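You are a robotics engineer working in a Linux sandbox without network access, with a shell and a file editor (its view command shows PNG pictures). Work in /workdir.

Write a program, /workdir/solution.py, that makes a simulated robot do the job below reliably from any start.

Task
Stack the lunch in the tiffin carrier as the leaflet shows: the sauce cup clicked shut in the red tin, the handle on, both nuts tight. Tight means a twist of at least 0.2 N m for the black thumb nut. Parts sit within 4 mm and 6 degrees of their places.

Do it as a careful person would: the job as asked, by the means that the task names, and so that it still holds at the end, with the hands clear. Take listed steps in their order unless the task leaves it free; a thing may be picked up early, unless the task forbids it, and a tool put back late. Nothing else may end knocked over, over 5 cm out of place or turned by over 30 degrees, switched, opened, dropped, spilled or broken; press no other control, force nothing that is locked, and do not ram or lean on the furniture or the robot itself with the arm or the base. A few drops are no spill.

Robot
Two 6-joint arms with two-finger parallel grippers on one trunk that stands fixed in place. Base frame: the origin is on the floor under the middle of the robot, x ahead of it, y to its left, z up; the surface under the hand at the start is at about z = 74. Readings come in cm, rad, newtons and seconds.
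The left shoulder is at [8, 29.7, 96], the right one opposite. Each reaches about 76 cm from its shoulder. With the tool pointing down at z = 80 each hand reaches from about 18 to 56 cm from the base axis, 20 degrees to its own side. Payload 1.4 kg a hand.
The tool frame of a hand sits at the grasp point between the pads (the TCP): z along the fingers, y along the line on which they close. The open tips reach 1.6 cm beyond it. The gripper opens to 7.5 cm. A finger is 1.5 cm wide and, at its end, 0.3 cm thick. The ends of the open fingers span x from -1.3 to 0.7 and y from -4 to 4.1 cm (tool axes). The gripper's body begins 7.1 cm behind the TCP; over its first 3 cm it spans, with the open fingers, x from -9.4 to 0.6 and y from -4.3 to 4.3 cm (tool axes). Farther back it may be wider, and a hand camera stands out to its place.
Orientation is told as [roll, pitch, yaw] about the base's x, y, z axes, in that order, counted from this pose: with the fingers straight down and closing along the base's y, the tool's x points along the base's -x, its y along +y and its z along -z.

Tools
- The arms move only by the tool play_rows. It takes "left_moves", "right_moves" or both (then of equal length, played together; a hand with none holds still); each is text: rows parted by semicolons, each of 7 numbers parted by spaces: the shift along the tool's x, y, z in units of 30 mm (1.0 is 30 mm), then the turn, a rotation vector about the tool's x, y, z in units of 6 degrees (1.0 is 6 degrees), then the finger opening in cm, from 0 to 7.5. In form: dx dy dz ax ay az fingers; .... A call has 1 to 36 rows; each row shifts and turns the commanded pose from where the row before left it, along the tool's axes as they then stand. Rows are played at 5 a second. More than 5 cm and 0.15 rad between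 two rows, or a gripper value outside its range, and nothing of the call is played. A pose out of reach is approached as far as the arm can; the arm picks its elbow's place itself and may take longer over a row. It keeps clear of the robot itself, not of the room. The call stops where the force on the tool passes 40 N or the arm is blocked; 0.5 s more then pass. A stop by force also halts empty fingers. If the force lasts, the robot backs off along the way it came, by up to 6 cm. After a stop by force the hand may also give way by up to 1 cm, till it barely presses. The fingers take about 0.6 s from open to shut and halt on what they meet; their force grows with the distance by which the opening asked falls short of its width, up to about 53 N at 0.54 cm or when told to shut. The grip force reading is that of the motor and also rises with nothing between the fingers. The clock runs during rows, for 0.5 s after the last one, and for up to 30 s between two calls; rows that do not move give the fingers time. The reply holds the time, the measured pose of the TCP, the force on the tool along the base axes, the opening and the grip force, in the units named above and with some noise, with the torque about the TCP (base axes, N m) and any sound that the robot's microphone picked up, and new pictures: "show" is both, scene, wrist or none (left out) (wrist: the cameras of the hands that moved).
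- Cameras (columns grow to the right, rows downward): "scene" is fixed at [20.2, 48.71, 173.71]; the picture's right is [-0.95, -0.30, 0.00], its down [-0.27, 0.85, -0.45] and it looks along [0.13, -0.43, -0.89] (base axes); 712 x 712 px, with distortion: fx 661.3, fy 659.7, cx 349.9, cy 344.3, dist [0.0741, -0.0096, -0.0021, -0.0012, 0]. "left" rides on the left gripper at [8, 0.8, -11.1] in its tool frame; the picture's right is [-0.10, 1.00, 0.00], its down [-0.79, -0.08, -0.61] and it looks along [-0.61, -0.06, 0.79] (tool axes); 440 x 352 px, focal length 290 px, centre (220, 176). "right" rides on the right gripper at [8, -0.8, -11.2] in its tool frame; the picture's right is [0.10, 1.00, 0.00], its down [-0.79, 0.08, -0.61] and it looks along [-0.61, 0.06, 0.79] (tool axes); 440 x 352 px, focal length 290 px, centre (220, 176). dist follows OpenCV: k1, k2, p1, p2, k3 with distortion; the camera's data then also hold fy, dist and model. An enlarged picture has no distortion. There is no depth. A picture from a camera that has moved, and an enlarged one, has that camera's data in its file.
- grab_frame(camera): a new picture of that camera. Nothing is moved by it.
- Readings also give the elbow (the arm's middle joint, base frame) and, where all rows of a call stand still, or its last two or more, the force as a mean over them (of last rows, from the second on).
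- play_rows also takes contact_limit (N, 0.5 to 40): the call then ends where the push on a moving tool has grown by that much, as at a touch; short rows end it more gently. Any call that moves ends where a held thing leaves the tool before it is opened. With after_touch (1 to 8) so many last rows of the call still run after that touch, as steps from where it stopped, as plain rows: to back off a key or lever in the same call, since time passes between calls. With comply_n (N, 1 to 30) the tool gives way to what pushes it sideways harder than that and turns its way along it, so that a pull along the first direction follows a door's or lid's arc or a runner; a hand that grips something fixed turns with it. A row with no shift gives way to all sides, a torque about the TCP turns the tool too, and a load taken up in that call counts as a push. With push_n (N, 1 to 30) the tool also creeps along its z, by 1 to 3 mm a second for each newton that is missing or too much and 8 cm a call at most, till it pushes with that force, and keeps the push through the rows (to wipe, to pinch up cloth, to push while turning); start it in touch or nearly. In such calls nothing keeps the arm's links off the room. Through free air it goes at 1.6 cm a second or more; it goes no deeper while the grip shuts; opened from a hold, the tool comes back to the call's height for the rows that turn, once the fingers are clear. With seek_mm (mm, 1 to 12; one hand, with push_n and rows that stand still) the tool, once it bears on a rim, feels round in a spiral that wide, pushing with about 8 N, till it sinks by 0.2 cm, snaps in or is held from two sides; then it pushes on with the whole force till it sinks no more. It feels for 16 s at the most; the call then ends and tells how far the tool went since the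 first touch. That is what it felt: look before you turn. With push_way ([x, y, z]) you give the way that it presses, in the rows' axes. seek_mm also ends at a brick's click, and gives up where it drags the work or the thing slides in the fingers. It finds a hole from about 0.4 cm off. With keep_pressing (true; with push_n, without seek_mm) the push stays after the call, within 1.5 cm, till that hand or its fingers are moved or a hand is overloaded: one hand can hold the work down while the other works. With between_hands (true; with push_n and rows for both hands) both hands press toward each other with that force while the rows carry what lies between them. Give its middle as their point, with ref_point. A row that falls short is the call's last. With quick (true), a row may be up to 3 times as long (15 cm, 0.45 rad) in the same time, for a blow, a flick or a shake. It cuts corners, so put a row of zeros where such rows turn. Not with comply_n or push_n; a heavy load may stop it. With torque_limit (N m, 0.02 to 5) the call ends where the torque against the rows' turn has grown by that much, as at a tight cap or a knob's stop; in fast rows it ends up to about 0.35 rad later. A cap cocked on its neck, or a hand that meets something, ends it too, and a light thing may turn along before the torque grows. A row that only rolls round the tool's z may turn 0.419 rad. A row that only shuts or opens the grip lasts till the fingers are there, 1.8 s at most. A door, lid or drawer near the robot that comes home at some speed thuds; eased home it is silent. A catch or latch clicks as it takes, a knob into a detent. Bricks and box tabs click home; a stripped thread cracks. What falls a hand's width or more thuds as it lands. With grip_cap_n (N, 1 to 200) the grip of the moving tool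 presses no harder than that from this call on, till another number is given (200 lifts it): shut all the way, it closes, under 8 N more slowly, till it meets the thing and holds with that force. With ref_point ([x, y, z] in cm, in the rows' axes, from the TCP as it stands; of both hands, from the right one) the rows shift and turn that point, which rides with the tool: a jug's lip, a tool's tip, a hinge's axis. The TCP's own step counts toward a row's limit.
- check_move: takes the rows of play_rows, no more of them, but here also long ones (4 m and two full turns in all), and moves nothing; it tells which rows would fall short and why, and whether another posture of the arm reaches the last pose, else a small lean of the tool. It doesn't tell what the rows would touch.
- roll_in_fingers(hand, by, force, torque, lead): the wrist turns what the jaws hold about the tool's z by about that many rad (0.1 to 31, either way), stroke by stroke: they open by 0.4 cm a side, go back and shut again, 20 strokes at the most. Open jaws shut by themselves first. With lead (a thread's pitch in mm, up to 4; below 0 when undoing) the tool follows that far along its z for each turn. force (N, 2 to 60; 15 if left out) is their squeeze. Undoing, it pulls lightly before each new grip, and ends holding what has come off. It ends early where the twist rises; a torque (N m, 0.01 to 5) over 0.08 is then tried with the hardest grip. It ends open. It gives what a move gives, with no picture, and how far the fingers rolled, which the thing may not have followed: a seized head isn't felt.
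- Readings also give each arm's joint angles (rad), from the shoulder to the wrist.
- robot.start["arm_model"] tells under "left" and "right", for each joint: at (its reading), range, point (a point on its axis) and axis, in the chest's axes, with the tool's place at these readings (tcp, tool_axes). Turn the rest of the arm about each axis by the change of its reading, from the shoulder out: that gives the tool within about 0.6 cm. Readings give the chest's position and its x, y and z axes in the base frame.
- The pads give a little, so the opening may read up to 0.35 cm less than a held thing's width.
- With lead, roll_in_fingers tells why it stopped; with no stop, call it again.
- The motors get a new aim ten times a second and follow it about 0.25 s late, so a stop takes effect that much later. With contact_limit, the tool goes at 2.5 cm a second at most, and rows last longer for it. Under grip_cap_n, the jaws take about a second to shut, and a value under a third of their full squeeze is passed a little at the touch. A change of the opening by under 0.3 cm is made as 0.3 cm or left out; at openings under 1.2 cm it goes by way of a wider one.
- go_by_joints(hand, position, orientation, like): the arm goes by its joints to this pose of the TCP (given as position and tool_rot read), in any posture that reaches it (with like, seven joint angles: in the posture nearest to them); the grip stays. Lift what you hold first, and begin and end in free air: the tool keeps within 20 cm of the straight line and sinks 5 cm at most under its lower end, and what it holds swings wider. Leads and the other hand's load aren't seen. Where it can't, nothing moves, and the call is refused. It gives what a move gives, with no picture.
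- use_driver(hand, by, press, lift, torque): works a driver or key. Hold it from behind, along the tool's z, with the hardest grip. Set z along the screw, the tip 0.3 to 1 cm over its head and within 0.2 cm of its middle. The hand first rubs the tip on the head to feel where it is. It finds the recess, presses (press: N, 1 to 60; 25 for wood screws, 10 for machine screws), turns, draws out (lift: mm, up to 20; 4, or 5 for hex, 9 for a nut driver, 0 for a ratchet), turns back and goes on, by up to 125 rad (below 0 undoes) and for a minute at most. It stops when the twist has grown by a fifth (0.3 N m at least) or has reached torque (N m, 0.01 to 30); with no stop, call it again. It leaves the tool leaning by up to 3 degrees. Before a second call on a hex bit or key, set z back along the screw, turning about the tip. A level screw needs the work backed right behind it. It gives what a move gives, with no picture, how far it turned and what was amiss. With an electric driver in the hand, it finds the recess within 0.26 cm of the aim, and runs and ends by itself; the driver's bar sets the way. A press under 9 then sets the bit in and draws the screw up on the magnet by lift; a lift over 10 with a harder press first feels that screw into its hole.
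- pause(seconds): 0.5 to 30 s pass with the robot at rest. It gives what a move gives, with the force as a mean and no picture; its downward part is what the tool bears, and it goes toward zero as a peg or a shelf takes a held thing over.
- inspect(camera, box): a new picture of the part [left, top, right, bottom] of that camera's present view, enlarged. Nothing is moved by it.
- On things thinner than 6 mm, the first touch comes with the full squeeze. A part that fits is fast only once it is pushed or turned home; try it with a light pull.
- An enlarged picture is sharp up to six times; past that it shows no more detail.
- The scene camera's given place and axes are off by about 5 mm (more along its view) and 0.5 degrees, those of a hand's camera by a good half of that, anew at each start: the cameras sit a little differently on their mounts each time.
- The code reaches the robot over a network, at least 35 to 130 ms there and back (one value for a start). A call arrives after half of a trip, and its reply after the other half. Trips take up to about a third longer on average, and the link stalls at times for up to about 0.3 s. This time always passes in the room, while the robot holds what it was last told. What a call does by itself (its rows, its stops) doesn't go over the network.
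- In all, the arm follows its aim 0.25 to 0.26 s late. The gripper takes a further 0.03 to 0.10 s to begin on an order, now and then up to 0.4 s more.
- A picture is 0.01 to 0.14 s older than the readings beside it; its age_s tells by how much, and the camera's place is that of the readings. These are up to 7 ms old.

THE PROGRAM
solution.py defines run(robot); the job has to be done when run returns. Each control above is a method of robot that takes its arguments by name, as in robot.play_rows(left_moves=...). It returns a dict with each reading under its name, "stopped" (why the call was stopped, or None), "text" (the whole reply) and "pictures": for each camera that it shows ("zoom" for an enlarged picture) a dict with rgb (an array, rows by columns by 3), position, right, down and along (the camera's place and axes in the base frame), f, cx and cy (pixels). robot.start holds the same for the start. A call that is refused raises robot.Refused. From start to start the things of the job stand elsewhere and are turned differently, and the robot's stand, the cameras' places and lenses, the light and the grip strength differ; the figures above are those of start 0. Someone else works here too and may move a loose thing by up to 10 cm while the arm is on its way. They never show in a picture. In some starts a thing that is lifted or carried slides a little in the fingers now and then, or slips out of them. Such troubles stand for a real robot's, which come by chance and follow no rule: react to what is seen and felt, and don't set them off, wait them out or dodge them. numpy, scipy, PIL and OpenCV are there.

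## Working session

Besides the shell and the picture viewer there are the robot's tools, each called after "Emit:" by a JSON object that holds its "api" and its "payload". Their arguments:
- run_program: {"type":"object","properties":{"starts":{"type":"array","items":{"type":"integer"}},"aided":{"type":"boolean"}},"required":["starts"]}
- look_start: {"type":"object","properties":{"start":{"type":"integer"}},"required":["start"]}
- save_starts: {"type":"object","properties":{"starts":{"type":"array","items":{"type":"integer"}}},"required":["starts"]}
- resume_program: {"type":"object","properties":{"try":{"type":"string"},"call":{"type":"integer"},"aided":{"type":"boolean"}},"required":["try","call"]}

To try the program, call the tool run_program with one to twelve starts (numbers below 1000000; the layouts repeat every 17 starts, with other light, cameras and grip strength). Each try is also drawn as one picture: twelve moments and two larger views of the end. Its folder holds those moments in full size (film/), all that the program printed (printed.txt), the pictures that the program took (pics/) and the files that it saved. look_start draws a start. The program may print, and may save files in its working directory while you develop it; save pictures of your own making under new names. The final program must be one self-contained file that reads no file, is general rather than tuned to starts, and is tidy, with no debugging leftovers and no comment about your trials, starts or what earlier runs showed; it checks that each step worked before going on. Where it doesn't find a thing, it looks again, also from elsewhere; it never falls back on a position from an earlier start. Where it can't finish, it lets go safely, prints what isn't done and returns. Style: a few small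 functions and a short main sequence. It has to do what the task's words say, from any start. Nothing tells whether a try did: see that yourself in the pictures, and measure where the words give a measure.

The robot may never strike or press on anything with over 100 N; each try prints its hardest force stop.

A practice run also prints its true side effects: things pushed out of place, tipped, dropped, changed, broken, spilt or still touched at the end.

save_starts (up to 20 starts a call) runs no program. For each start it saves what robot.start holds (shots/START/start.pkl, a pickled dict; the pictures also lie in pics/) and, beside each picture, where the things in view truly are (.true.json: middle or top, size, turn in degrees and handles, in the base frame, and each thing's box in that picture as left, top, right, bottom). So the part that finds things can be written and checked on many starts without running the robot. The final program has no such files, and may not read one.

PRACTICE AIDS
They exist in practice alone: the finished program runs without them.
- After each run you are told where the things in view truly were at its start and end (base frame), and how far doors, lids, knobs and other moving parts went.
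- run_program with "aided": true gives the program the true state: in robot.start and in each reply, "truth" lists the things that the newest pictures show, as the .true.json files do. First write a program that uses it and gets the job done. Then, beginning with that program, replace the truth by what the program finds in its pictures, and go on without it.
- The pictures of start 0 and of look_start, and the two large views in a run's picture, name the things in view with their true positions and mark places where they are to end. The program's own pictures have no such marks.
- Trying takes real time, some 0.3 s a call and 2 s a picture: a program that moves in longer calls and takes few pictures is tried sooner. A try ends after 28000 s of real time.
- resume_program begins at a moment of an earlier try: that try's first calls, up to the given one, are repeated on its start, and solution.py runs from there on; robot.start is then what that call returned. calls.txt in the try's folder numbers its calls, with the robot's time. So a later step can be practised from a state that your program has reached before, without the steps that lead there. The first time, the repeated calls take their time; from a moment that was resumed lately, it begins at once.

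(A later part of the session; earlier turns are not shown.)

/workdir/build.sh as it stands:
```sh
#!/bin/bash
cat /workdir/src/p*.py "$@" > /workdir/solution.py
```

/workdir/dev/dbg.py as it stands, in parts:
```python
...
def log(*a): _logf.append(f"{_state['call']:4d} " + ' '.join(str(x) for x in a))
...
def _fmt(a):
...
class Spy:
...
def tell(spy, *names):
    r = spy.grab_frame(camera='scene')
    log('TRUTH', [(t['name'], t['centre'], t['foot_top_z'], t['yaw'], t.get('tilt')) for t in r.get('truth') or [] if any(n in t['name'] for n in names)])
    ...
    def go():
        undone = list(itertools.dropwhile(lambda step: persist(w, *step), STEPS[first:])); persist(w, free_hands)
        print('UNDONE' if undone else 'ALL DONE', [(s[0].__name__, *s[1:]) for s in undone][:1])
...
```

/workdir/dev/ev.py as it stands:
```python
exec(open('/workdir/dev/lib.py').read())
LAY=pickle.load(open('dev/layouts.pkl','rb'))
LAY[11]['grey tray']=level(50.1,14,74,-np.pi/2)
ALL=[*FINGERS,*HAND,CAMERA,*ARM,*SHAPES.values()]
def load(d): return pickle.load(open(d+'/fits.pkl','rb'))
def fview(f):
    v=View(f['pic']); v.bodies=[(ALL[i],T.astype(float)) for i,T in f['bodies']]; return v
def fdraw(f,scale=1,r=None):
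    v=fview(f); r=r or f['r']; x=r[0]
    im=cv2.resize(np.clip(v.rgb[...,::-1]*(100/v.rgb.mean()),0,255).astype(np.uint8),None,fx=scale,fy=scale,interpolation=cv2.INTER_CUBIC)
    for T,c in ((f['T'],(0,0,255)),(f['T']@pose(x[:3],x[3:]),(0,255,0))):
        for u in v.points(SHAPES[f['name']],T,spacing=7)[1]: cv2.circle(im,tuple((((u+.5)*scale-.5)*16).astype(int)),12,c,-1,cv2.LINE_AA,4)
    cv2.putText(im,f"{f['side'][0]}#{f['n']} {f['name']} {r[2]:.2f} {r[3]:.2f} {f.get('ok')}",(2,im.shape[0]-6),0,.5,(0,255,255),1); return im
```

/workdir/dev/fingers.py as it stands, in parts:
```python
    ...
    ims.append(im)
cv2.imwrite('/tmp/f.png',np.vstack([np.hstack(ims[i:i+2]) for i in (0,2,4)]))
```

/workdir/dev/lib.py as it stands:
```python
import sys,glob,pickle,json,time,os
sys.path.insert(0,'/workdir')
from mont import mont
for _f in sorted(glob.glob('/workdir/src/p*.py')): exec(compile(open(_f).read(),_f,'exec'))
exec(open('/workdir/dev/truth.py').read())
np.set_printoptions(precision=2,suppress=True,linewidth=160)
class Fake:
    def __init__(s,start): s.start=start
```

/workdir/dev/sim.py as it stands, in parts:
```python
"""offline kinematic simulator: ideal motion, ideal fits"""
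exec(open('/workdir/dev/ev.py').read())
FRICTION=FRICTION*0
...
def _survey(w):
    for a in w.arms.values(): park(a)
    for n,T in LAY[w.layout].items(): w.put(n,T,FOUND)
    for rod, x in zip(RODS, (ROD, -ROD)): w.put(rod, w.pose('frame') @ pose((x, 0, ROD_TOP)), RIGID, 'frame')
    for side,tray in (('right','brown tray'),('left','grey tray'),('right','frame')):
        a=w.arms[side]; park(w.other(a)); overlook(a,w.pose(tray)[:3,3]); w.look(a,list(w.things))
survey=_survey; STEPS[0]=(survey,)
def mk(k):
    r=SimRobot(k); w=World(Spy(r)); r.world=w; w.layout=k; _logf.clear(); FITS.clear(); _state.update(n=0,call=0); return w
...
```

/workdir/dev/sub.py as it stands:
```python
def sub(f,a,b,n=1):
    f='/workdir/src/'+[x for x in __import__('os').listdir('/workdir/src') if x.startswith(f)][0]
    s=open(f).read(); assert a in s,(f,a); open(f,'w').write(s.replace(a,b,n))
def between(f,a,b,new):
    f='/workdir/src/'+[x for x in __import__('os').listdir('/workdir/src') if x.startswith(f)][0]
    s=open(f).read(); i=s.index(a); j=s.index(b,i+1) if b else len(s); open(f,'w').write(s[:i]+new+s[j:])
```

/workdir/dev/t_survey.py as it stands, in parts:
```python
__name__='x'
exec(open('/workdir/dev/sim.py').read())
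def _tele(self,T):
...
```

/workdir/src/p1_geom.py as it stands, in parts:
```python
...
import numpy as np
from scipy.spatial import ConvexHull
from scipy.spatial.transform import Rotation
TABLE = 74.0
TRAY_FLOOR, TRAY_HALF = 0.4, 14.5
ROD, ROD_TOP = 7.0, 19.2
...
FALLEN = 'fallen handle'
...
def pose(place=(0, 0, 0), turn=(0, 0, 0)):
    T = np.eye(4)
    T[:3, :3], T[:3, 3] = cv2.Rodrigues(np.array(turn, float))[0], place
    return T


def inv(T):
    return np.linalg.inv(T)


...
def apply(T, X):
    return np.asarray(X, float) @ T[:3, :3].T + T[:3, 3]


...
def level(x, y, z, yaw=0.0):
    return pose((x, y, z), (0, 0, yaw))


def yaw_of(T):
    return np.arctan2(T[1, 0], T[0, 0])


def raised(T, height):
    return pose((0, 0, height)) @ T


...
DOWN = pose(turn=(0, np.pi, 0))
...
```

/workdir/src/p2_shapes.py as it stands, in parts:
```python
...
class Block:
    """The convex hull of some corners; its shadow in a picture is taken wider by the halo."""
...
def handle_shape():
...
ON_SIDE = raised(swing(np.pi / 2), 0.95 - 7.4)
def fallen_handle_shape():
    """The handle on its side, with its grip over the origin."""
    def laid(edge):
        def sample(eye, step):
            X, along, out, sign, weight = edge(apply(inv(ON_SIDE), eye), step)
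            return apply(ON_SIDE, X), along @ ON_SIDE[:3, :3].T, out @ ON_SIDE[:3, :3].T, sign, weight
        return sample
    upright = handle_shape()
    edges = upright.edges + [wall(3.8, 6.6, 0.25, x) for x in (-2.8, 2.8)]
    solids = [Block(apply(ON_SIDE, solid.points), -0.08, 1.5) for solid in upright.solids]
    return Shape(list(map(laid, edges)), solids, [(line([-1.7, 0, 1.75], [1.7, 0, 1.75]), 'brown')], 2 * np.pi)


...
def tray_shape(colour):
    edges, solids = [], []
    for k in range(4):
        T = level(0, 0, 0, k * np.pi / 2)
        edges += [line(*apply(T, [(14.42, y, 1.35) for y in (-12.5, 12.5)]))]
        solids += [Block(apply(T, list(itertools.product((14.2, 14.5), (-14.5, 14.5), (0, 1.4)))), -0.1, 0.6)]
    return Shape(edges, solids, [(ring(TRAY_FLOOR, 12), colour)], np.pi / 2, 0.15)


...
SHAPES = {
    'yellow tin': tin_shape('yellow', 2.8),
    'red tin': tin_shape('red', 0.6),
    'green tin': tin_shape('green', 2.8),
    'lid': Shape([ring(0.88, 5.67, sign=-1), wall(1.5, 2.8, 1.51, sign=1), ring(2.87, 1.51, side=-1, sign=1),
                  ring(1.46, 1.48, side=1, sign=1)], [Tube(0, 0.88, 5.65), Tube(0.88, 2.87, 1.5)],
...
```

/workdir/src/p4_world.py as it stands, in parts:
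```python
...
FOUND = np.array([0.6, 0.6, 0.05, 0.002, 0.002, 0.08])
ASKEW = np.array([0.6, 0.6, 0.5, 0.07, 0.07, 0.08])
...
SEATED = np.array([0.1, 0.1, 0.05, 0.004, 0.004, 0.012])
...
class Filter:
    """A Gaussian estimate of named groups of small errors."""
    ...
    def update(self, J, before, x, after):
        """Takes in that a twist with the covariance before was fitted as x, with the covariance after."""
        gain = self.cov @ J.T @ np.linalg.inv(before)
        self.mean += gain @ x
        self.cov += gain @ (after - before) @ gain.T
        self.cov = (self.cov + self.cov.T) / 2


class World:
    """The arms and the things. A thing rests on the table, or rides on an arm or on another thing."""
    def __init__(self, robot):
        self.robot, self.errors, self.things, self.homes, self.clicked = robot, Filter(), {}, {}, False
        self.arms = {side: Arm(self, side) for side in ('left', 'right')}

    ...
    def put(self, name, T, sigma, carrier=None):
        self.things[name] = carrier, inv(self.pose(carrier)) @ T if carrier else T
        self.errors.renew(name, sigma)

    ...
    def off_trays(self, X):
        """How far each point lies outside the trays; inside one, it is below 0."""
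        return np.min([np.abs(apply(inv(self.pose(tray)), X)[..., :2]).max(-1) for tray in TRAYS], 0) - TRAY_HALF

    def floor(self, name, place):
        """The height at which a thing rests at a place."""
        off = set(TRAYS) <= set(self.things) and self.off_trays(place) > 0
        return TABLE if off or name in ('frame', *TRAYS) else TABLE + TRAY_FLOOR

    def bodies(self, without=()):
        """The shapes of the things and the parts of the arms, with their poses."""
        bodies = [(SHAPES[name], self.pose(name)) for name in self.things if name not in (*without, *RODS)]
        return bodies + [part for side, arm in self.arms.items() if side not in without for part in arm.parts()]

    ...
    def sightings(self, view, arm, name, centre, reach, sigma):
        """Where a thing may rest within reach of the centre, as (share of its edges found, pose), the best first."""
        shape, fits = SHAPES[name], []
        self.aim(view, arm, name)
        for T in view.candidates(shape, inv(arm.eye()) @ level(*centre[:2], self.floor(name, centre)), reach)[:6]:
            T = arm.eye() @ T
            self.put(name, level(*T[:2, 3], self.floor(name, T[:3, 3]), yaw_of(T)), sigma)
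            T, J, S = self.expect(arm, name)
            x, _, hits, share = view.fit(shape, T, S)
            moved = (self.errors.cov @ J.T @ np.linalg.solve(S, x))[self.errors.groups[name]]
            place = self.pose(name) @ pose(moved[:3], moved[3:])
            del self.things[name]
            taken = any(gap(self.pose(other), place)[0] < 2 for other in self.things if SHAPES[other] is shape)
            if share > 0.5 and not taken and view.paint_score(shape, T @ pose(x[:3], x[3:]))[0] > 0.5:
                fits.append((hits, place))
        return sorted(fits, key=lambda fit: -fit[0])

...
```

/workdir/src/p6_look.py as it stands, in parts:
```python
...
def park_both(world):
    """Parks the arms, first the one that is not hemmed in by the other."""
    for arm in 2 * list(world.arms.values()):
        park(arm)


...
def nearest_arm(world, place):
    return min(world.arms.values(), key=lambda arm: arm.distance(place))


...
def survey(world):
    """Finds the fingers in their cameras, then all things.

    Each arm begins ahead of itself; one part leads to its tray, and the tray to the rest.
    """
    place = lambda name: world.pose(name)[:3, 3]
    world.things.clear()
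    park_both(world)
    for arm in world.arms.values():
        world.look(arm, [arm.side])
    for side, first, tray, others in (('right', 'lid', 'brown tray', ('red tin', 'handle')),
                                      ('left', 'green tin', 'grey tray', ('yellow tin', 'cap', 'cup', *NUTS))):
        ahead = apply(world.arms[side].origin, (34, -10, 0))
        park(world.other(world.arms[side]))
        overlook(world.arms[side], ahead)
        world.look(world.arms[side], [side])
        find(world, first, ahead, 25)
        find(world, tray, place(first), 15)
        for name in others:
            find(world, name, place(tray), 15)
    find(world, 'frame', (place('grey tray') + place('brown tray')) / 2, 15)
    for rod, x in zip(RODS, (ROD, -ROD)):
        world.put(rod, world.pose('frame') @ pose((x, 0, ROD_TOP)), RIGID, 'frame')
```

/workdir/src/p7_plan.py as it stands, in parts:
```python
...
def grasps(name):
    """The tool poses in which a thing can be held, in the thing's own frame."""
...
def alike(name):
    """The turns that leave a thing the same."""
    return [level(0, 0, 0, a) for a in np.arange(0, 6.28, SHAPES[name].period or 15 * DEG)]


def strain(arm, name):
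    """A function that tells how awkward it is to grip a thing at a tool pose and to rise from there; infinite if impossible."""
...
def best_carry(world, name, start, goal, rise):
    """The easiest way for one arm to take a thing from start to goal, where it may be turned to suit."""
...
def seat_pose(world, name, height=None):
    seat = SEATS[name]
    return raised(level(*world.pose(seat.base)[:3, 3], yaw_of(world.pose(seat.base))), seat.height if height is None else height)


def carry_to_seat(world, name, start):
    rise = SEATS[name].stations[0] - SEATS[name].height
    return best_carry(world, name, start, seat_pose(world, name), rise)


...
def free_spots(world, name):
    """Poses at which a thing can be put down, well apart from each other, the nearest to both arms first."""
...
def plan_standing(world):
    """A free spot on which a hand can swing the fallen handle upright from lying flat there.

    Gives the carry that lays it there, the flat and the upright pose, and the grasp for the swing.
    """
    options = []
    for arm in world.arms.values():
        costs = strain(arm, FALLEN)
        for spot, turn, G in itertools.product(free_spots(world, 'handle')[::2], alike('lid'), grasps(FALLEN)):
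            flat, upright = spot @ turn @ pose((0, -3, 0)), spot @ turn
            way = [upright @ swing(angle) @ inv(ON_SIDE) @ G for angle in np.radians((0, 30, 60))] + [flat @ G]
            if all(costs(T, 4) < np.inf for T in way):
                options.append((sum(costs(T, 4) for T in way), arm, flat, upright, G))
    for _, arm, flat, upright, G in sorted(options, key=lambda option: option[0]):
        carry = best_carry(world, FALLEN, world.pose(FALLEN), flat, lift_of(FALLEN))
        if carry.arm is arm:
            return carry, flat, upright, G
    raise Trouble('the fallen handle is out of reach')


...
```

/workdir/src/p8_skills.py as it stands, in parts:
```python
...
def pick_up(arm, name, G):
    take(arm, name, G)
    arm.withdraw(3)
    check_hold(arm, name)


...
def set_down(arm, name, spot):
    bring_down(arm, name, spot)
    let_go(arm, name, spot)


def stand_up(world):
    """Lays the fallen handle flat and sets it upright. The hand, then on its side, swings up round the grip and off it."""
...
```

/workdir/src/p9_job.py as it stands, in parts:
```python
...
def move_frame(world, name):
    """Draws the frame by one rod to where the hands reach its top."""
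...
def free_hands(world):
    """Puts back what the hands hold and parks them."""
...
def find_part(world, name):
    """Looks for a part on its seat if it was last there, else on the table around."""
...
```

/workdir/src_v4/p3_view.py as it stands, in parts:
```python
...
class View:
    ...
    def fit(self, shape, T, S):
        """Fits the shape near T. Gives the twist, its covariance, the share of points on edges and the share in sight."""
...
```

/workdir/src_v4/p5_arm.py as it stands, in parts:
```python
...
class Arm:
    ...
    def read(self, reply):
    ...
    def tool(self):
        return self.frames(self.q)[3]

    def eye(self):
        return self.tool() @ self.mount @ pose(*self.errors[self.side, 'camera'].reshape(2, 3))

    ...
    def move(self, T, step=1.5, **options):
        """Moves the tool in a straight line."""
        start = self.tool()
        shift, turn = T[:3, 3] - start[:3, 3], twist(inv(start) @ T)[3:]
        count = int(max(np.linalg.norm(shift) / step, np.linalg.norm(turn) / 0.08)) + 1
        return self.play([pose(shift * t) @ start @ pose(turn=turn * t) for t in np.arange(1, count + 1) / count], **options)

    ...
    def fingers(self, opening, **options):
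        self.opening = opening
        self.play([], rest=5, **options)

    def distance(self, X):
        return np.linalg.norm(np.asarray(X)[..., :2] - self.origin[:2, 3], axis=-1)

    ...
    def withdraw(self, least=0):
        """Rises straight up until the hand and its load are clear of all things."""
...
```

View /workdir/runs/030_start96/film.png

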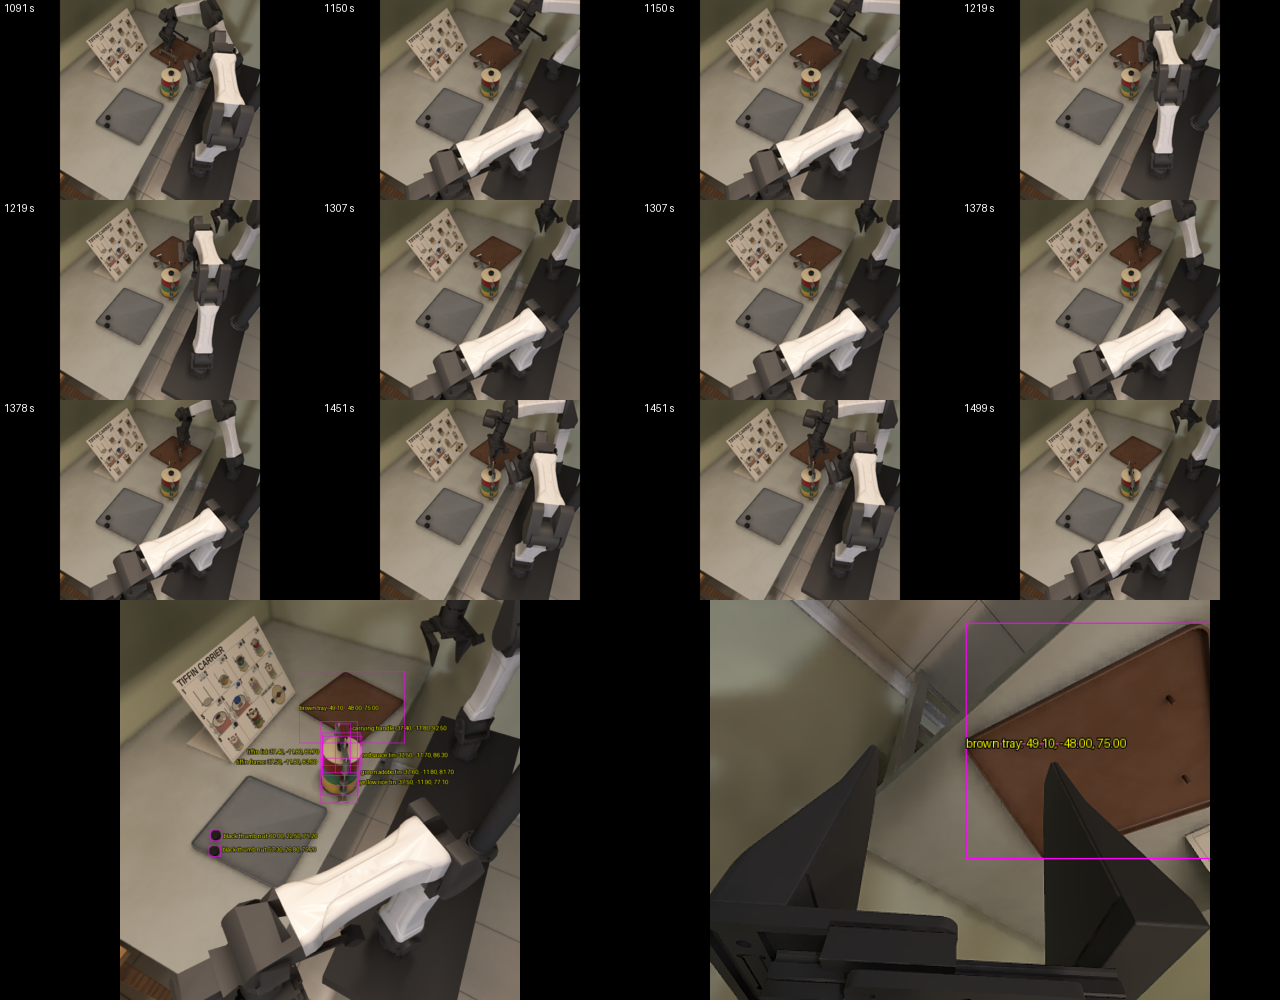

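```bash
cd /workdir && awk '/> find_part/{p=1} /> stand_up/{p=0} p' runs/030_start96/log.txt | grep -v 'see .* \(tin\|rod\|tray\|lid\|frame\|nut\) ' | cut -c1-135; cat > /tmp/t.py <<'E'
exec(open('/workdir/dev/ev.py').read())
F=load('runs/030_start96'); ims={}
for f in F:
    if f['call']<662:
        if f['pic']['f']<300 and f['n'] not in ims: 
            im=cv2.resize(f['pic']['rgb'][...,::-1].copy(),(264,211)); cv2.putText(im,f"{f['side'][0]}{f['n']}",(2,14),0,.5,(0,255,255),1); ims[f['n']]=im
        if 'fallen' in f['name']: print(f['n'],f['mode'],'%.0f'%f['pic']['f'],'hits %.2f share %.2f'%f['r'][2:],_fmt(f['world']) if '_fmt' in globals() else f['world'][:3,3].round(1),round(np.degrees(yaw_of(f['world']))))
ims=list(ims.values()); ims+=[ims[0]*0]*(-len(ims)%5); cv2.imwrite('/tmp/f.png',np.vstack([np.hstack(ims[i:i+5]) for i in range(0,len(ims),5)]))
E
python3 /tmp/t.py | awk '$5>0.42' | head -60
```

```text
 599 > find_part handle
 599 > find handle [ 46.78 -33.67  74.4 ] 12
 661     see r#49 fallen handle True hits 0.90 share 0.63 x [0.03 0.11 0.03] [ 0.2  0.1 -0. ]
3 search 290 hits 0.51 share 1.00 [ 45.5 -37.4  74.4] -14
3 search 290 hits 0.52 share 0.83 [ 45.4 -37.5  74.4] -14
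3 search 290 hits 0.59 share 0.79 [ 45.2 -37.3  74.2] -14
3 search 290 hits 0.56 share 0.75 [ 45.3 -37.3  74.1] -14
3 search 290 hits 0.50 share 1.00 [ 55.5 -30.   74.4] 151
3 search 290 hits 0.58 share 0.42 [ 38.9 -35.8  74.4] -14
7 search 786 hits 0.45 share 0.95 [ 46.5 -37.8  74.7] -14
8 search 290 hits 0.58 share 0.79 [ 44.8 -37.3  74.4] -14
8 search 290 hits 0.51 share 0.76 [ 45.  -37.4  74.4] -14
8 search 290 hits 0.56 share 1.00 [ 56.2 -29.2  74. ] 138
10 search 1161 hits 0.55 share 1.00 [ 56.  -29.2  74. ] 141
8 search 290 hits 0.65 share 0.98 [ 45.  -37.2  74.3] -15
8 search 290 hits 0.51 share 0.65 [ 45.2 -37.3  74. ] -14
8 search 290 hits 0.70 share 1.00 [ 55.5 -29.3  74.4] 138
15 search 290 hits 0.54 share 0.93 [ 47.  -37.9  74.4] -17
15 search 290 hits 0.59 share 0.84 [ 45.1 -37.3  74.4] -15
15 search 290 hits 0.57 share 0.47 [ 40.1 -35.9  74.4] -15
15 search 290 hits 0.58 share 0.76 [ 46.9 -37.7  74.1] -15
15 search 290 hits 0.56 share 0.88 [ 45.2 -37.2  74.4] -15
15 search 290 hits 0.44 share 0.81 [ 54.8 -29.9  74.4] 153
15 search 290 hits 0.61 share 0.55 [ 39.8 -35.8  74.5] -14
18 search 960 hits 0.65 share 0.61 [ 40.5 -35.9  74.3] -14
19 search 846 hits 0.55 share 0.71 [ 46.9 -37.8  74.4] -14
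20 search 778 hits 0.43 share 0.89 [ 46.2 -37.7  74.5] -14
21 search 290 hits 0.53 share 0.93 [ 56.3 -29.3  74. ] 138
21 search 290 hits 0.58 share 0.76 [ 45.3 -37.3  74.1] -14
21 search 290 hits 0.65 share 0.87 [ 45.1 -37.2  74.3] -14
21 search 290 hits 0.61 share 0.95 [ 55.9 -29.6  74.5] 136
21 search 290 hits 0.45 share 0.67 [ 39.8 -36.1  74.4] -13
23 search 887 hits 0.45 share 0.69 [ 45.9 -37.5  74.2] -15
24 search 1053 hits 0.52 share 0.94 [ 56.1 -29.3  73.9] 141
26 search 290 hits 0.61 share 0.96 [ 54.6 -39.7  74.4] -14
26 search 290 hits 0.61 share 0.94 [ 54.6 -39.7  74.4] -14
26 search 290 hits 0.72 share 0.88 [ 56.2 -28.9  74.1] 140
26 search 290 hits 0.77 share 0.85 [ 55.9 -29.3  74.1] 140
27 search 937 hits 0.47 share 0.89 [ 55.9 -29.2  74.1] 139
28 search 912 hits 0.64 share 0.89 [ 55.9 -29.2  74.1] 139
29 search 762 hits 0.43 share 0.93 [ 55.3 -39.8  74.4] -13
26 search 290 hits 0.65 share 1.00 [ 54.9 -39.7  74.4] -14
26 search 290 hits 0.64 share 0.98 [ 54.4 -39.6  74.1] -14
26 search 290 hits 0.68 share 0.88 [ 56.1 -29.3  74. ] 138
26 search 290 hits 0.46 share 0.87 [ 58.9 -46.9  74.4] -105
26 search 290 hits 0.69 share 0.88 [ 55.8 -29.3  74.3] 139
30 search 925 hits 0.63 share 0.88 [ 55.9 -29.2  74. ] 140
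31 search 918 hits 0.51 share 0.87 [ 56.1 -29.2  73.9] 138
33 search 290 hits 0.51 share 0.59 [ 32.5 -49.9  74. ] 95
33 search 290 hits 0.44 share 0.16 [ 34.7 -56.1  74.4] 111
33 search 290 hits 0.62 share 0.25 [ 55.3 -39.9  74.4] -55
33 search 290 hits 0.65 share 0.41 [ 56.4 -41.3  74.4] -43
33 search 290 hits 0.59 share 0.32 [ 55.8 -28.2  74. ] 73
33 search 290 hits 0.50 share 0.55 [ 32.7 -50.   74. ] 95
33 search 290 hits 0.62 share 0.25 [ 55.4 -40.1  74.5] -55
33 search 290 hits 0.63 share 0.15 [ 57.3 -42.   75.3] -45
35 search 290 hits 0.51 share 1.00 [ 56.2 -29.2  74. ] 138
35 search 290 hits 0.66 share 1.00 [ 56.1 -29.2  73.8] 139
35 search 290 hits 0.56 share 0.76 [ 54.4 -39.6  74.1] -13
35 search 290 hits 0.72 share 0.57 [ 44.7 -37.   74. ] -14
35 search 290 hits 0.45 share 0.73 [ 58.  -50.9  74.2] -105
37 search 954 hits 0.44 share 0.44 [ 45.1 -37.4  74.6] -15
38 search 778 hits 0.56 share 1.00 [ 56.1 -29.3  73.8] 138
```

View /tmp/f.png

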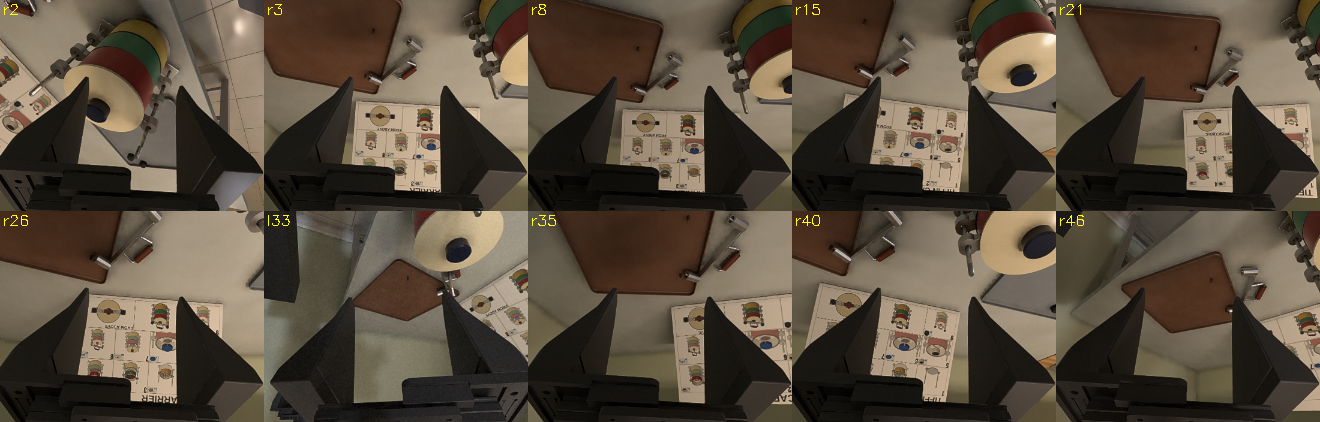

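```bash
cd /workdir && cat > /tmp/t.py <<'E'
exec(open('/workdir/dev/ev.py').read())
F=load('runs/030_start96'); ims=[]
for f in F:
    if f['call']<662 and 'fallen' in f['name'] and f['pic']['f']>300 and f['r'][2]>.3:
        v=fview(f); T=f['T']; out=[]
        for k in range(4):
            r=v.fit(SHAPES[FALLEN],T,f['S']); T0=T; T=T@pose(r[0][:3],r[0][3:]); out.append('%.2f'%r[2])
        W=f['world']@inv(f['T']@pose(f['r'][0][:3],f['r'][0][3:]))@T
        print(f['n'],'%.2f'%f['r'][2],out,np.degrees(np.sqrt(f['S'][3,3])).round(1),W[:3,3].round(1),np.degrees(np.arcsin(W[2,:2])).round(1))
        if f['n'] in (28,49) and len(ims)<2 and f['S'][3,3]>.003: g=dict(f,T=T); ims.append(fdraw(g,1.5,(np.zeros(6),)))
cv2.imwrite('/tmp/f.png',np.hstack(ims))
E
tail -3 dev/ev.py; python3 /tmp/t.py
```

```text
    for T,c in ((f['T'],(0,0,255)),(f['T']@pose(x[:3],x[3:]),(0,255,0))):
        for u in v.points(SHAPES[f['name']],T,spacing=7)[1]: cv2.circle(im,tuple((((u+.5)*scale-.5)*16).astype(int)),12,c,-1,cv2.LINE_AA,4)
    cv2.putText(im,f"{f['side'][0]}#{f['n']} {f['name']} {r[2]:.2f} {r[3]:.2f} {f.get('ok')}",(2,im.shape[0]-6),0,.5,(0,255,255),1); return im
4 0.35 ['0.32', '0.31', '0.40', '0.39'] 0.2 [ 45.8 -37.4  74.4] [0.1 0.1]
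5 0.40 ['0.34', '0.29', '0.34', '0.46'] 0.2 [ 46.7 -37.9  74.4] [0.  0.1]
6 0.39 ['0.40', '0.45', '0.44', '0.44'] 4.0 [ 45.9 -37.3  74.3] [1.5 7.6]
7 0.45 ['0.42', '0.43', '0.56', '0.41'] 4.0 [ 46.2 -37.4  74.2] [-3.2  7.5]
9 0.40 ['0.40', '0.39', '0.38', '0.40'] 0.2 [ 45.7 -37.4  74.4] [0.1 0. ]
10 0.55 ['0.52', '0.56', '0.55', '0.55'] 0.2 [ 56.1 -29.2  74. ] [-0.1  0.2]
11 0.38 ['0.40', '0.40', '0.39', '0.39'] 0.2 [ 45.7 -37.4  74.3] [0. 0.]
12 0.40 ['0.53', '0.60', '0.54', '0.54'] 4.0 [ 55.8 -29.4  74.1] [-1.3  5.3]
13 0.42 ['0.42', '0.42', '0.50', '0.41'] 4.0 [ 45.9 -37.4  74.1] [-0.5  0.8]
14 0.42 ['0.30', '0.40', '0.41', '0.42'] 4.0 [ 45.9 -37.5  74.1] [ 0.5 -1.7]
16 0.34 ['0.34', '0.54', '0.51', '0.53'] 0.2 [ 46.5 -37.7  74.4] [0.  0.2]
17 0.37 ['0.51', '0.51', '0.50', '0.51'] 0.2 [ 46.8 -37.8  74.4] [-0.   0.2]
18 0.65 ['0.65', '0.63', '0.61', '0.60'] 4.0 [ 42.1 -36.4  74.7] [-4.2  2.4]
19 0.55 ['0.54', '0.53', '0.56', '0.56'] 4.0 [ 47.  -37.8  74.5] [-1.7  2.7]
20 0.43 ['0.64', '0.64', '0.50', '0.48'] 4.0 [ 45.7 -37.4  74.1] [-1.2  3.4]
22 0.41 ['0.56', '0.55', '0.55', '0.55'] 0.2 [ 56.1 -29.2  74. ] [-0.2  0.3]
23 0.45 ['0.39', '0.43', '0.45', '0.45'] 4.0 [ 45.8 -37.4  73.9] [-1.4 -2.2]
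24 0.52 ['0.64', '0.56', '0.53', '0.54'] 4.0 [ 56.  -29.4  74. ] [-1.5  5.3]
25 0.42 ['0.43', '0.31', '0.50', '0.51'] 4.0 [ 46.1 -37.6  74.2] [  0.1 -10.2]
27 0.47 ['0.55', '0.51', '0.50', '0.49'] 0.2 [ 55.8 -29.2  74.2] [-0.1 -0.2]
28 0.64 ['0.63', '0.63', '0.63', '0.56'] 0.2 [ 55.9 -29.3  74.1] [-0.1 -0.1]
29 0.43 ['0.43', '0.43', '0.45', '0.45'] 0.2 [ 55.4 -39.7  74.3] [-0.   0.3]
30 0.63 ['0.59', '0.60', '0.47', '0.60'] 4.0 [ 56.4 -29.2  73.5] [-3.8 -1.9]
31 0.51 ['0.48', '0.42', '0.89', '0.89'] 4.0 [ 56.  -29.5  74.1] [-5.7  9.2]
32 0.42 ['0.59', '0.60', '0.49', '0.60'] 4.0 [ 55.  -39.5  74.5] [3.9 3.2]
34 0.33 ['0.36', '0.38', '0.41', '0.38'] 4.0 [ 32.1 -50.   73.9] [ 5.9 -0.7]
36 0.41 ['0.51', '0.46', '0.47', '0.50'] 0.2 [ 56.  -29.1  74. ] [-0.2  0.1]
37 0.44 ['0.46', '0.49', '0.47', '0.59'] 4.0 [ 45.5 -37.3  74. ] [ 2.5 14.4]
38 0.56 ['0.57', '0.57', '0.58', '0.58'] 4.0 [ 56.1 -29.3  73.8] [-0.5  3.8]
39 0.39 ['0.32', '0.36', '0.31', '0.53'] 4.0 [ 53.9 -39.5  74.4] [ 8.4 14.4]
41 0.42 ['0.44', '0.48', '0.58', '0.50'] 0.2 [ 55.7 -29.4  74.3] [-0.2 -0.2]
42 0.38 ['0.38', '0.51', '0.46', '0.53'] 0.2 [ 55.7 -29.4  74.3] [-0.2 -0.3]
43 0.48 ['0.49', '0.55', '0.45', '0.53'] 4.0 [ 55.9 -29.4  74.2] [ 0.7 -2.7]
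44 0.54 ['0.47', '0.47', '0.43', '0.60'] 4.0 [ 55.9 -29.5  74.3] [-0.8 -2.2]
45 0.59 ['0.58', '0.59', '0.58', '0.51'] 4.0 [ 55.9 -40.2  74. ] [-1.8 -5.6]
47 0.44 ['0.44', '0.43', '0.43', '0.43'] 0.2 [ 56.5 -29.7  74. ] [-0.1  0.1]
48 0.43 ['0.40', '0.38', '0.43', '0.46'] 0.2 [ 56.4 -29.7  74.1] [-0.1 -0.1]
49 0.90 ['0.89', '0.90', '0.90', '0.89'] 4.0 [ 56.1 -29.7  74.2] [-5.6  9. ]Traceback (most recent call last):
  File "/tmp/t.py", line 10, in <module>
    if f['n'] in (28,49) and len(ims)<2 and f['S'][3,3]>.003: g=dict(f,T=T); ims.append(fdraw(g,1.5,(np.zeros(6),)))
                                                                                        ~~~~~^^^^^^^^^^^^^^^^^^^^^^
  File "<string>", line 13, in fdraw
IndexError: tuple index out of range
```

View /tmp/f.png

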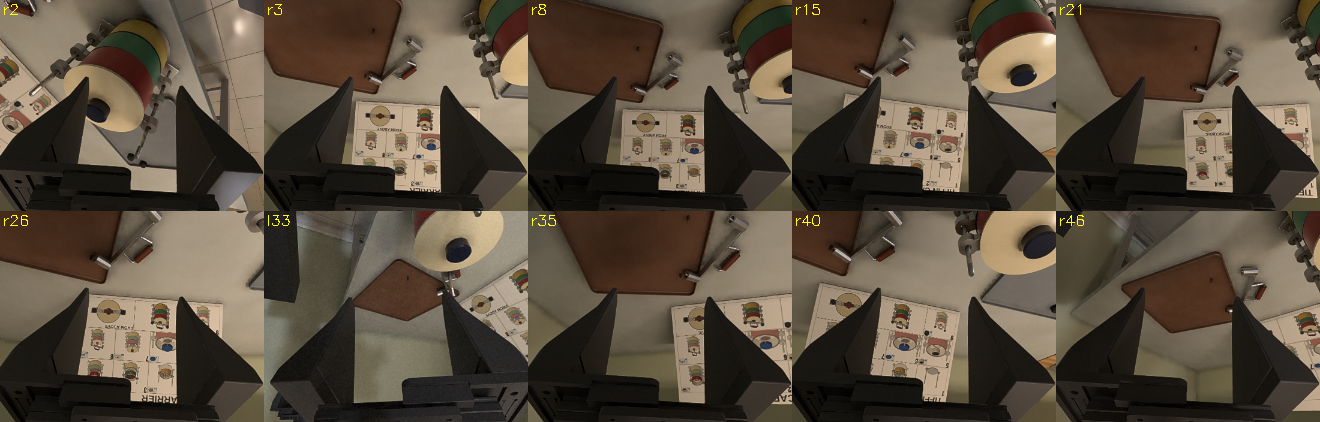

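```bash
cd /workdir && cat > /tmp/t.py <<'E'
exec(open('/workdir/dev/ev.py').read())
from scipy.optimize import linprog
d=pickle.load(open('runs/028_start96/cp_trouble591.pkl','rb'))
w=World.__new__(World); w.errors=Filter(); w.errors.__dict__.update(d['errors']); w.__dict__.update(d['extra']); w.arms={}
up=handle_shape(); dense=np.vstack([Block(apply(ON_SIDE,s.points),step=.4).points for s in up.solids]); print(len(dense))
def resting(self,X,T):
    T=level(*T[:2,3],0,yaw_of(T)); off=self.off_trays(apply(T,X))
    ground=TABLE+np.select([off>0,off>-0.5],[0,1.4],TRAY_FLOOR)
    z,a,b=linprog([1,*X.mean(0)[:2]],-np.c_[np.ones(len(X)),X[:,:2]],X[:,2]-ground,bounds=(None,None)).x
    return T@pose((0,0,z),(b,-a,0))
F=load('runs/030_start96')
for f in F:
    if f['call']<662 and 'handle' in f['name'] and f['r'][2]>.38 and f['S'][3,3]>.003:
        v=fview(f); eye=f['world']@inv(f['T']@pose(f['r'][0][:3],f['r'][0][3:])); W0=eye@f['T']
        if f['pic']['f']<300 and (f['name']!=FALLEN or np.linalg.norm(W0[:2,3]-(56,-29.4))>3): continue
        R=resting(w,dense if f['name']==FALLEN else SHAPES['handle'].points,W0); T=inv(eye)@R
        print(f['n'],f['name'][:3],'%.0f %.2f'%(f['pic']['f'],f['r'][2]),['%.2f'%v.fit(SHAPES[f['name']],T,f['S']*k)[2] for k in (1,1,.3,.3)],R[:3,3].round(1),round(np.degrees(yaw_of(R))),np.degrees(np.arcsin(R[2,:2])).round(1))
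E
python3 /tmp/t.py
```

```text
2069
3 fal 290 0.50 ['0.61', '0.60', '0.43', '0.38'] [ 54.8 -30.   74. ] 152 [-3.1 14.4]
6 fal 778 0.39 ['0.52', '0.49', '0.42', '0.42'] [ 45.6 -37.5  74.3] -16 [ 0.  17.5]
7 fal 786 0.45 ['0.42', '0.45', '0.45', '0.40'] [ 45.9 -37.6  74.3] -16 [ 0.  17.5]
8 fal 290 0.70 ['0.77', '0.65', '0.64', '0.66'] [ 54.8 -29.   74.1] 138 [-5.6  9.9]
12 fal 1148 0.40 ['0.86', '0.86', '0.86', '0.68'] [ 55.9 -29.1  74.1] 143 [-5.3  9.6]
13 fal 844 0.42 ['0.46', '0.44', '0.46', '0.44'] [ 45.5 -37.5  74.3] -16 [ 0.  17.5]
14 fal 904 0.42 ['0.43', '0.45', '0.44', '0.44'] [ 45.5 -37.5  74.3] -16 [ 0.  17.5]
15 fal 290 0.44 ['0.69', '0.36', '0.37', '0.32'] [ 54.8 -30.   74. ] 152 [-3.1 14.4]
18 fal 960 0.65 ['0.64', '0.63', '0.50', '0.54'] [ 40.3 -36.3  74.8] -12 [1.1 7.2]
19 fal 846 0.55 ['0.37', '0.38', '0.38', '0.39'] [ 46.9 -37.8  74.3] -16 [ 0.  17.5]
20 fal 778 0.43 ['0.34', '0.35', '0.32', '0.37'] [ 45.7 -37.6  74.3] -12 [-0.4 15.1]
21 fal 290 0.61 ['0.59', '0.76', '0.67', '0.65'] [ 54.8 -29.5  74.1] 133 [-5.7 10. ]
23 fal 887 0.45 ['0.44', '0.45', '0.53', '0.46'] [ 45.6 -37.5  74.3] -16 [ 0.  17.5]
24 fal 1053 0.52 ['0.88', '0.88', '0.88', '0.88'] [ 56.1 -29.1  74.1] 143 [-5.3  9.6]
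25 fal 880 0.42 ['0.46', '0.50', '0.45', '0.49'] [ 45.7 -37.6  74.3] -16 [ 0.  17.5]
26 fal 290 0.68 ['0.84', '0.84', '0.85', '0.85'] [ 56.2 -29.   74.1] 138 [-5.3  9.6]
26 fal 290 0.69 ['0.87', '0.85', '0.68', '0.85'] [ 54.8 -28.5  74.1] 138 [-5.3  9.6]
30 fal 925 0.63 ['0.90', '0.77', '0.90', '0.90'] [ 56.  -29.2  74.1] 138 [-5.6  9.9]
31 fal 918 0.51 ['0.89', '0.88', '0.89', '0.88'] [ 56.1 -29.3  74.1] 138 [-5.6  9.9]
32 fal 762 0.42 ['0.34', '0.35', '0.34', '0.33'] [ 55.  -39.9  74.3] -12 [-0.5 14.8]
35 fal 290 0.66 ['0.83', '0.83', '0.84', '0.83'] [ 56.2 -29.5  74.1] 138 [-5.6  9.9]
35 fal 290 0.40 ['0.75', '0.66', '0.35', '0.39'] [ 54.8 -30.   74. ] 152 [-3.1 14.4]
37 fal 954 0.44 ['0.66', '0.65', '0.66', '0.64'] [ 45.3 -37.7  74.3] -12 [ 0.7 15.8]
38 fal 778 0.56 ['0.87', '0.87', '0.87', '0.87'] [ 56.3 -29.3  74.1] 138 [-5.6  9.9]
39 fal 887 0.39 ['0.59', '0.56', '0.59', '0.60'] [ 54.5 -39.9  74.3] -16 [ 0.  17.5]
40 fal 290 0.62 ['0.91', '0.91', '0.91', '0.91'] [ 56.2 -29.5  74.1] 138 [-5.6  9.9]
40 fal 290 0.67 ['0.90', '0.73', '0.73', '0.73'] [ 54.8 -28.5  74.1] 138 [-5.3  9.6]
43 fal 946 0.48 ['0.74', '0.87', '0.86', '0.86'] [ 56.  -29.4  74.1] 138 [-5.6  9.9]
44 fal 953 0.54 ['0.88', '0.79', '0.88', '0.88'] [ 56.  -29.4  74.1] 138 [-5.6  9.9]
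45 fal 783 0.59 ['0.34', '0.34', '0.28', '0.35'] [ 55.5 -40.   74.3] -16 [ 0.1 17.2]
46 fal 290 0.74 ['0.85', '0.85', '0.70', '0.84'] [ 55.7 -29.5  74.1] 138 [-5.6  9.9]
46 fal 290 0.73 ['0.67', '0.52', '0.52', '0.71'] [ 54.8 -30.   74.1] 133 [-6.  10.5]
49 fal 1075 0.90 ['0.90', '0.90', '0.90', '0.90'] [ 56.3 -29.4  74.1] 138 [-5.6  9.9]
49 fal 1075 0.90 ['0.90', '0.89', '0.90', '0.86'] [ 56.3 -29.6  74.1] 138 [-5.6  9.9]
```

```bash
cd /workdir && cat > /tmp/e3.py <<'E'
exec(open('/workdir/dev/sub.py').read())
sub('p1', "from scipy.spatial import ConvexHull", "from scipy.optimize import linprog\nfrom scipy.spatial import ConvexHull")
sub('p1', "TRAY_FLOOR, TRAY_HALF = 0.4, 14.5", "TRAY_FLOOR, TRAY_RIM, TRAY_HALF = 0.4, 1.4, 14.5")
sub('p2', "(-14.5, 14.5), (0, 1.4)))), -0.1, 0.6)]", "(-14.5, 14.5), (0, TRAY_RIM)))), -0.1, 0.6)]")
sub('p2', "Block(apply(ON_SIDE, solid.points), -0.08, 1.5)", "Block(apply(ON_SIDE, solid.points), -0.08, 0.4)")
sub('p4', '''    def bodies(self, without=()):''', '''    def landed(self, name, T):
        """The pose in which a thing dropped at T comes to rest on the table, a tray or its rim: as low as it can."""
        T, X = level(*T[:2, 3], 0, yaw_of(T)), SHAPES[name].points
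        off = self.off_trays(apply(T, X))
        ground = TABLE + np.select([off > 0, off > -0.5], [0, TRAY_RIM], TRAY_FLOOR)
        bounds = [(None, None), (-0.3, 0.3), (-0.3, 0.3)]
        z, a, b = linprog([1, *X.mean(0)[:2]], -np.c_[np.ones(len(X)), X[:, :2]], X[:, 2] - ground, bounds=bounds).x
        return T @ pose((0, 0, z), (b, -a, 0))

    def bodies(self, without=()):''')
sub('p4', '''            self.put(name, level(*T[:2, 3], self.floor(name, T[:3, 3]), yaw_of(T)), sigma)
''', '''            flat = level(*T[:2, 3], self.floor(name, T[:3, 3]), yaw_of(T))
            self.put(name, self.landed(name, T) if sigma is ASKEW else flat, sigma)
''')
sub('p4', '''        self.robot, self.errors, self.things, self.homes, self.clicked = robot, Filter(), {}, {}, False
''', '''        self.robot, self.errors, self.things, self.homes = robot, Filter(), {}, {}
        self.pegs, self.clicked = None, False
''')
sub('p6', '''    find(world, 'frame', (place''', '''    world.pegs = apply(world.pose('handle'), [(-ROD, 0, 0), (ROD, 0, 0)])
    find(world, 'frame', (place''')
sub('p7', '''    options = []
    for arm in world.arms.values():
        costs = strain(arm, FALLEN)
        for spot, turn, G in itertools.product(free_spots(world, 'handle')[::2], alike('lid'), grasps(FALLEN)):
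            flat, upright = spot @ turn @ pose((0, -3, 0)), spot @ turn
''', '''    spots, options = [spot @ turn for spot in free_spots(world, 'handle')[::2] for turn in alike('lid')], []
    spots = [spot for spot in spots if (np.abs(apply(inv(spot), world.pegs)[:, :2]) > (9.5, 6)).any(1).all()]
    for arm in world.arms.values():
        costs = strain(arm, FALLEN)
        for upright, G in itertools.product(spots, grasps(FALLEN)):
            flat = upright @ pose((0, -3, 0))
''')
sub('p7', '''"""A free spot on which a hand can swing the fallen handle upright from lying flat there.
''', '''"""A free spot, clear of the pegs on which the handle stood, where a hand can swing it upright from lying flat.
''')
E
python3 /tmp/e3.py; ./build.sh; sed -i "s/^    for rod, x in zip(RODS, (ROD, -ROD)): w.put/    w.pegs=apply(w.pose('handle'),[(-ROD,0,0),(ROD,0,0)])\n&/" dev/sim.py
cat > /tmp/t.py <<'E'
__name__='x'
exec(open('/workdir/dev/sim.py').read())
rng=np.random.default_rng(int(sys.argv[1]))
for k in map(int,sys.argv[2:]):
    w=mk(k); survey(w); move_frame(w,'frame'); home=w.pose('handle'); del w.things['handle']
    for n in ('yellow tin','green tin','red tin','cup','cap','lid'): w.put(n,seat_pose(w,n),SEATED,'frame')
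    base=pickle.dumps((w.things,)); out=[]
    for i in range(3):
        w.things,=pickle.loads(base)
        while 1:
            p=home[:3,3]+np.r_[rng.normal(size=2)*4,0]; T=w.landed(FALLEN,level(*p,rng.uniform(0,6.28)))
            if np.linalg.norm(apply(T,SHAPES[FALLEN].points)[:,:2]-w.pose('frame')[:2,3],axis=1).min()>9: break
        w.put(FALLEN,T,FOUND); r=nearest_arm(w,p).distance(p); t=time.time()
        find=lambda *a:None
        try: stand_up(w); c=carry_to_seat(w,'handle',w.pose('handle')); out.append(f'{r:.0f}:ok'+('' if c.arm else '(relay)'))
        except Trouble as e: out.append(f'{r:.0f}:{e} tilt {np.degrees(np.arccos(T[2,2])):.0f}'); w.things,=pickle.loads(base); [a.fingers(7.5) for a in w.arms.values()]; [a.withdraw() for a in w.arms.values()]
    print(k,out,round(time.time()-t),flush=True)
E
(python3 /tmp/t.py 0 0 1 2 3 4 5 6 7 8 > /tmp/o1.txt 2>&1 & python3 /tmp/t.py 1 9 10 11 12 13 14 15 16 > /tmp/o2.txt 2>&1; wait); cat /tmp/o1.txt /tmp/o2.txt
```

```text
0 ['31:ok', '31:ok', '36:ok'] 17
1 ['34:ok', '31:ok', '37:ok'] 15
2 ['38:ok', '43:ok', '40:ok'] 19
3 ['36:the fallen handle is not where it was tilt 3', '35:the fallen handle is not where it was tilt 9', '40:ok'] 10
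4 ['35:ok', '44:ok', '42:ok'] 10
5 ['40:ok', '49:ok', '38:ok'] 11
6 ['39:ok', '46:ok', '42:ok'] 15
7 ['33:ok', '42:ok', '26:ok'] 14
8 ['43:ok', '41:ok', '36:ok'] 19
9 ['45:ok', '39:ok', '41:the fallen handle is out of reach tilt 3'] 40
10 ['37:ok', '33:the fallen handle is not where it was tilt 9', '39:ok'] 14
11 ['43:the fallen handle is not where it was tilt 9', '44:ok', '38:ok'] 28
12 ['39:ok', '42:ok', '41:ok'] 16
13 ['41:ok', '39:ok', '35:ok'] 8
14 ['44:the fallen handle is not where it was tilt 10', '43:the fallen handle is not where it was tilt 4', '46:the fallen handle is not where it was tilt 8'] 26
15 ['25:the fallen handle is not where it was tilt 7', '30:ok', '25:ok'] 13
16 ['37:the fallen handle is not where it was tilt 3', '40:the fallen handle is not where it was tilt 11', '36:ok'] 26
```

```bash
cd /workdir && sed -i 's/w.put(FALLEN,T,FOUND)/w.put(FALLEN,T,RESTING)/' /tmp/t.py && sed -i "s/except Trouble as e: out.append(/except Trouble as e: print([(round(f['r'][3],2),f.get('ok')) for f in FITS[-3:] if f['name']==FALLEN]); out.append(/" /tmp/t.py && (python3 /tmp/t.py 0 0 1 2 3 4 5 6 7 8 > /tmp/o1.txt 2>&1 & python3 /tmp/t.py 1 9 10 11 12 13 14 15 16 > /tmp/o2.txt 2>&1; wait); cat /tmp/o1.txt /tmp/o2.txt
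```

```text
0 ['31:ok', '31:ok', '36:ok'] 21
1 ['34:ok', '31:ok', '37:ok'] 17
2 ['38:ok', '43:ok', '40:ok'] 20
3 ['36:ok', '35:ok', '40:ok'] 12
4 ['35:ok', '44:ok', '42:ok'] 11
5 ['40:ok', '49:ok', '38:ok'] 13
6 ['39:ok', '46:ok', '42:ok'] 17
7 ['33:ok', '42:ok', '26:ok'] 16
8 ['43:ok', '41:ok', '36:ok'] 19
[(np.float64(0.43), True), (np.float64(0.43), True), (np.float64(0.43), True)]
9 ['45:ok', '39:ok', '41:the fallen handle is out of reach tilt 3'] 45
10 ['37:ok', '33:ok', '39:ok'] 16
11 ['43:ok', '44:ok', '38:ok'] 32
12 ['39:ok', '42:ok', '41:ok'] 16
13 ['41:ok', '39:ok', '35:ok'] 8
14 ['44:ok', '43:ok', '46:ok'] 28
15 ['25:ok', '30:ok', '25:ok'] 11
16 ['37:ok', '40:ok', '36:ok'] 26
```

```bash
cd /workdir && cat > dev/drops.py <<'E'

_rng=None
_TN={'handle':'carrying','first nut':'nut','second nut':'nut','cap':'cup lid','lid':'tiffin lid','red tin':'red'}
def drop_test(w,name):
    global _rng
    _rng=_rng or np.random.default_rng(int(abs(w.robot.start['left_position'][0]*1e4+w.robot.start['right_wrist_force'][0]*10)))
    park_both(w); c=best_carry(w,name,w.pose(name),w.pose(name),10)
    if not c.arm: return print(name,'-',end='; ')
    a=c.arm; pick_up(a,name,c.grasp); h=_rng.uniform(0,7); d=w.pose('frame')[:3,3]-w.pose(name)[:3,3]; d[2]=0; d*=_rng.uniform(0,5)/np.linalg.norm(d)
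    a.move(raised(a.tool(),h)); go(a,pose(d)@a.tool()); a.move(a.tool()@pose(turn=_rng.normal(size=3)*.08)); a.fingers(min(a.width+1.5,7.5)); c0=_state['call']
    log('DROPPED',name,h); tell(w.robot,_TN[name])
    free_hands(w); tell(w.robot,_TN[name]); out=f'{name} {h+3:.0f}cm'
    try:
        find_part(w,name); out+=f' found in {_state["call"]-c0}'
        if FALLEN in w.things: out+=' fallen %.0f'%np.degrees(np.arccos(w.pose(FALLEN)[2,2])); stand_up(w); out+=' up' if name in w.things else ' DOWN'
        else:
            out+=' tilt %.0f'%np.degrees(np.arccos(min(1,w.pose(name)[2,2]))); c=best_carry(w,name,w.pose(name),w.pose(name),5)
            if c.arm: pick_up(c.arm,name,c.grasp); T=w.homes[name]; set_down(c.arm,name,T); out+=' ok'
    except Trouble as e:
        out+=f' FAIL {e}'; free_hands(w)
    print(out,end='; ')
def drops(w):
    for n in ('handle','first nut','cap','handle','second nut'):
        if n in w.things:
            try: drop_test(w,n)
            except Trouble as e: print(n,'X',e,end='; '); free_hands(w)
STEPS=STEPS[:2]+[(drops,)]
E
./build.sh dev/dbg.py dev/drops.py
```

```text
(no output)
```

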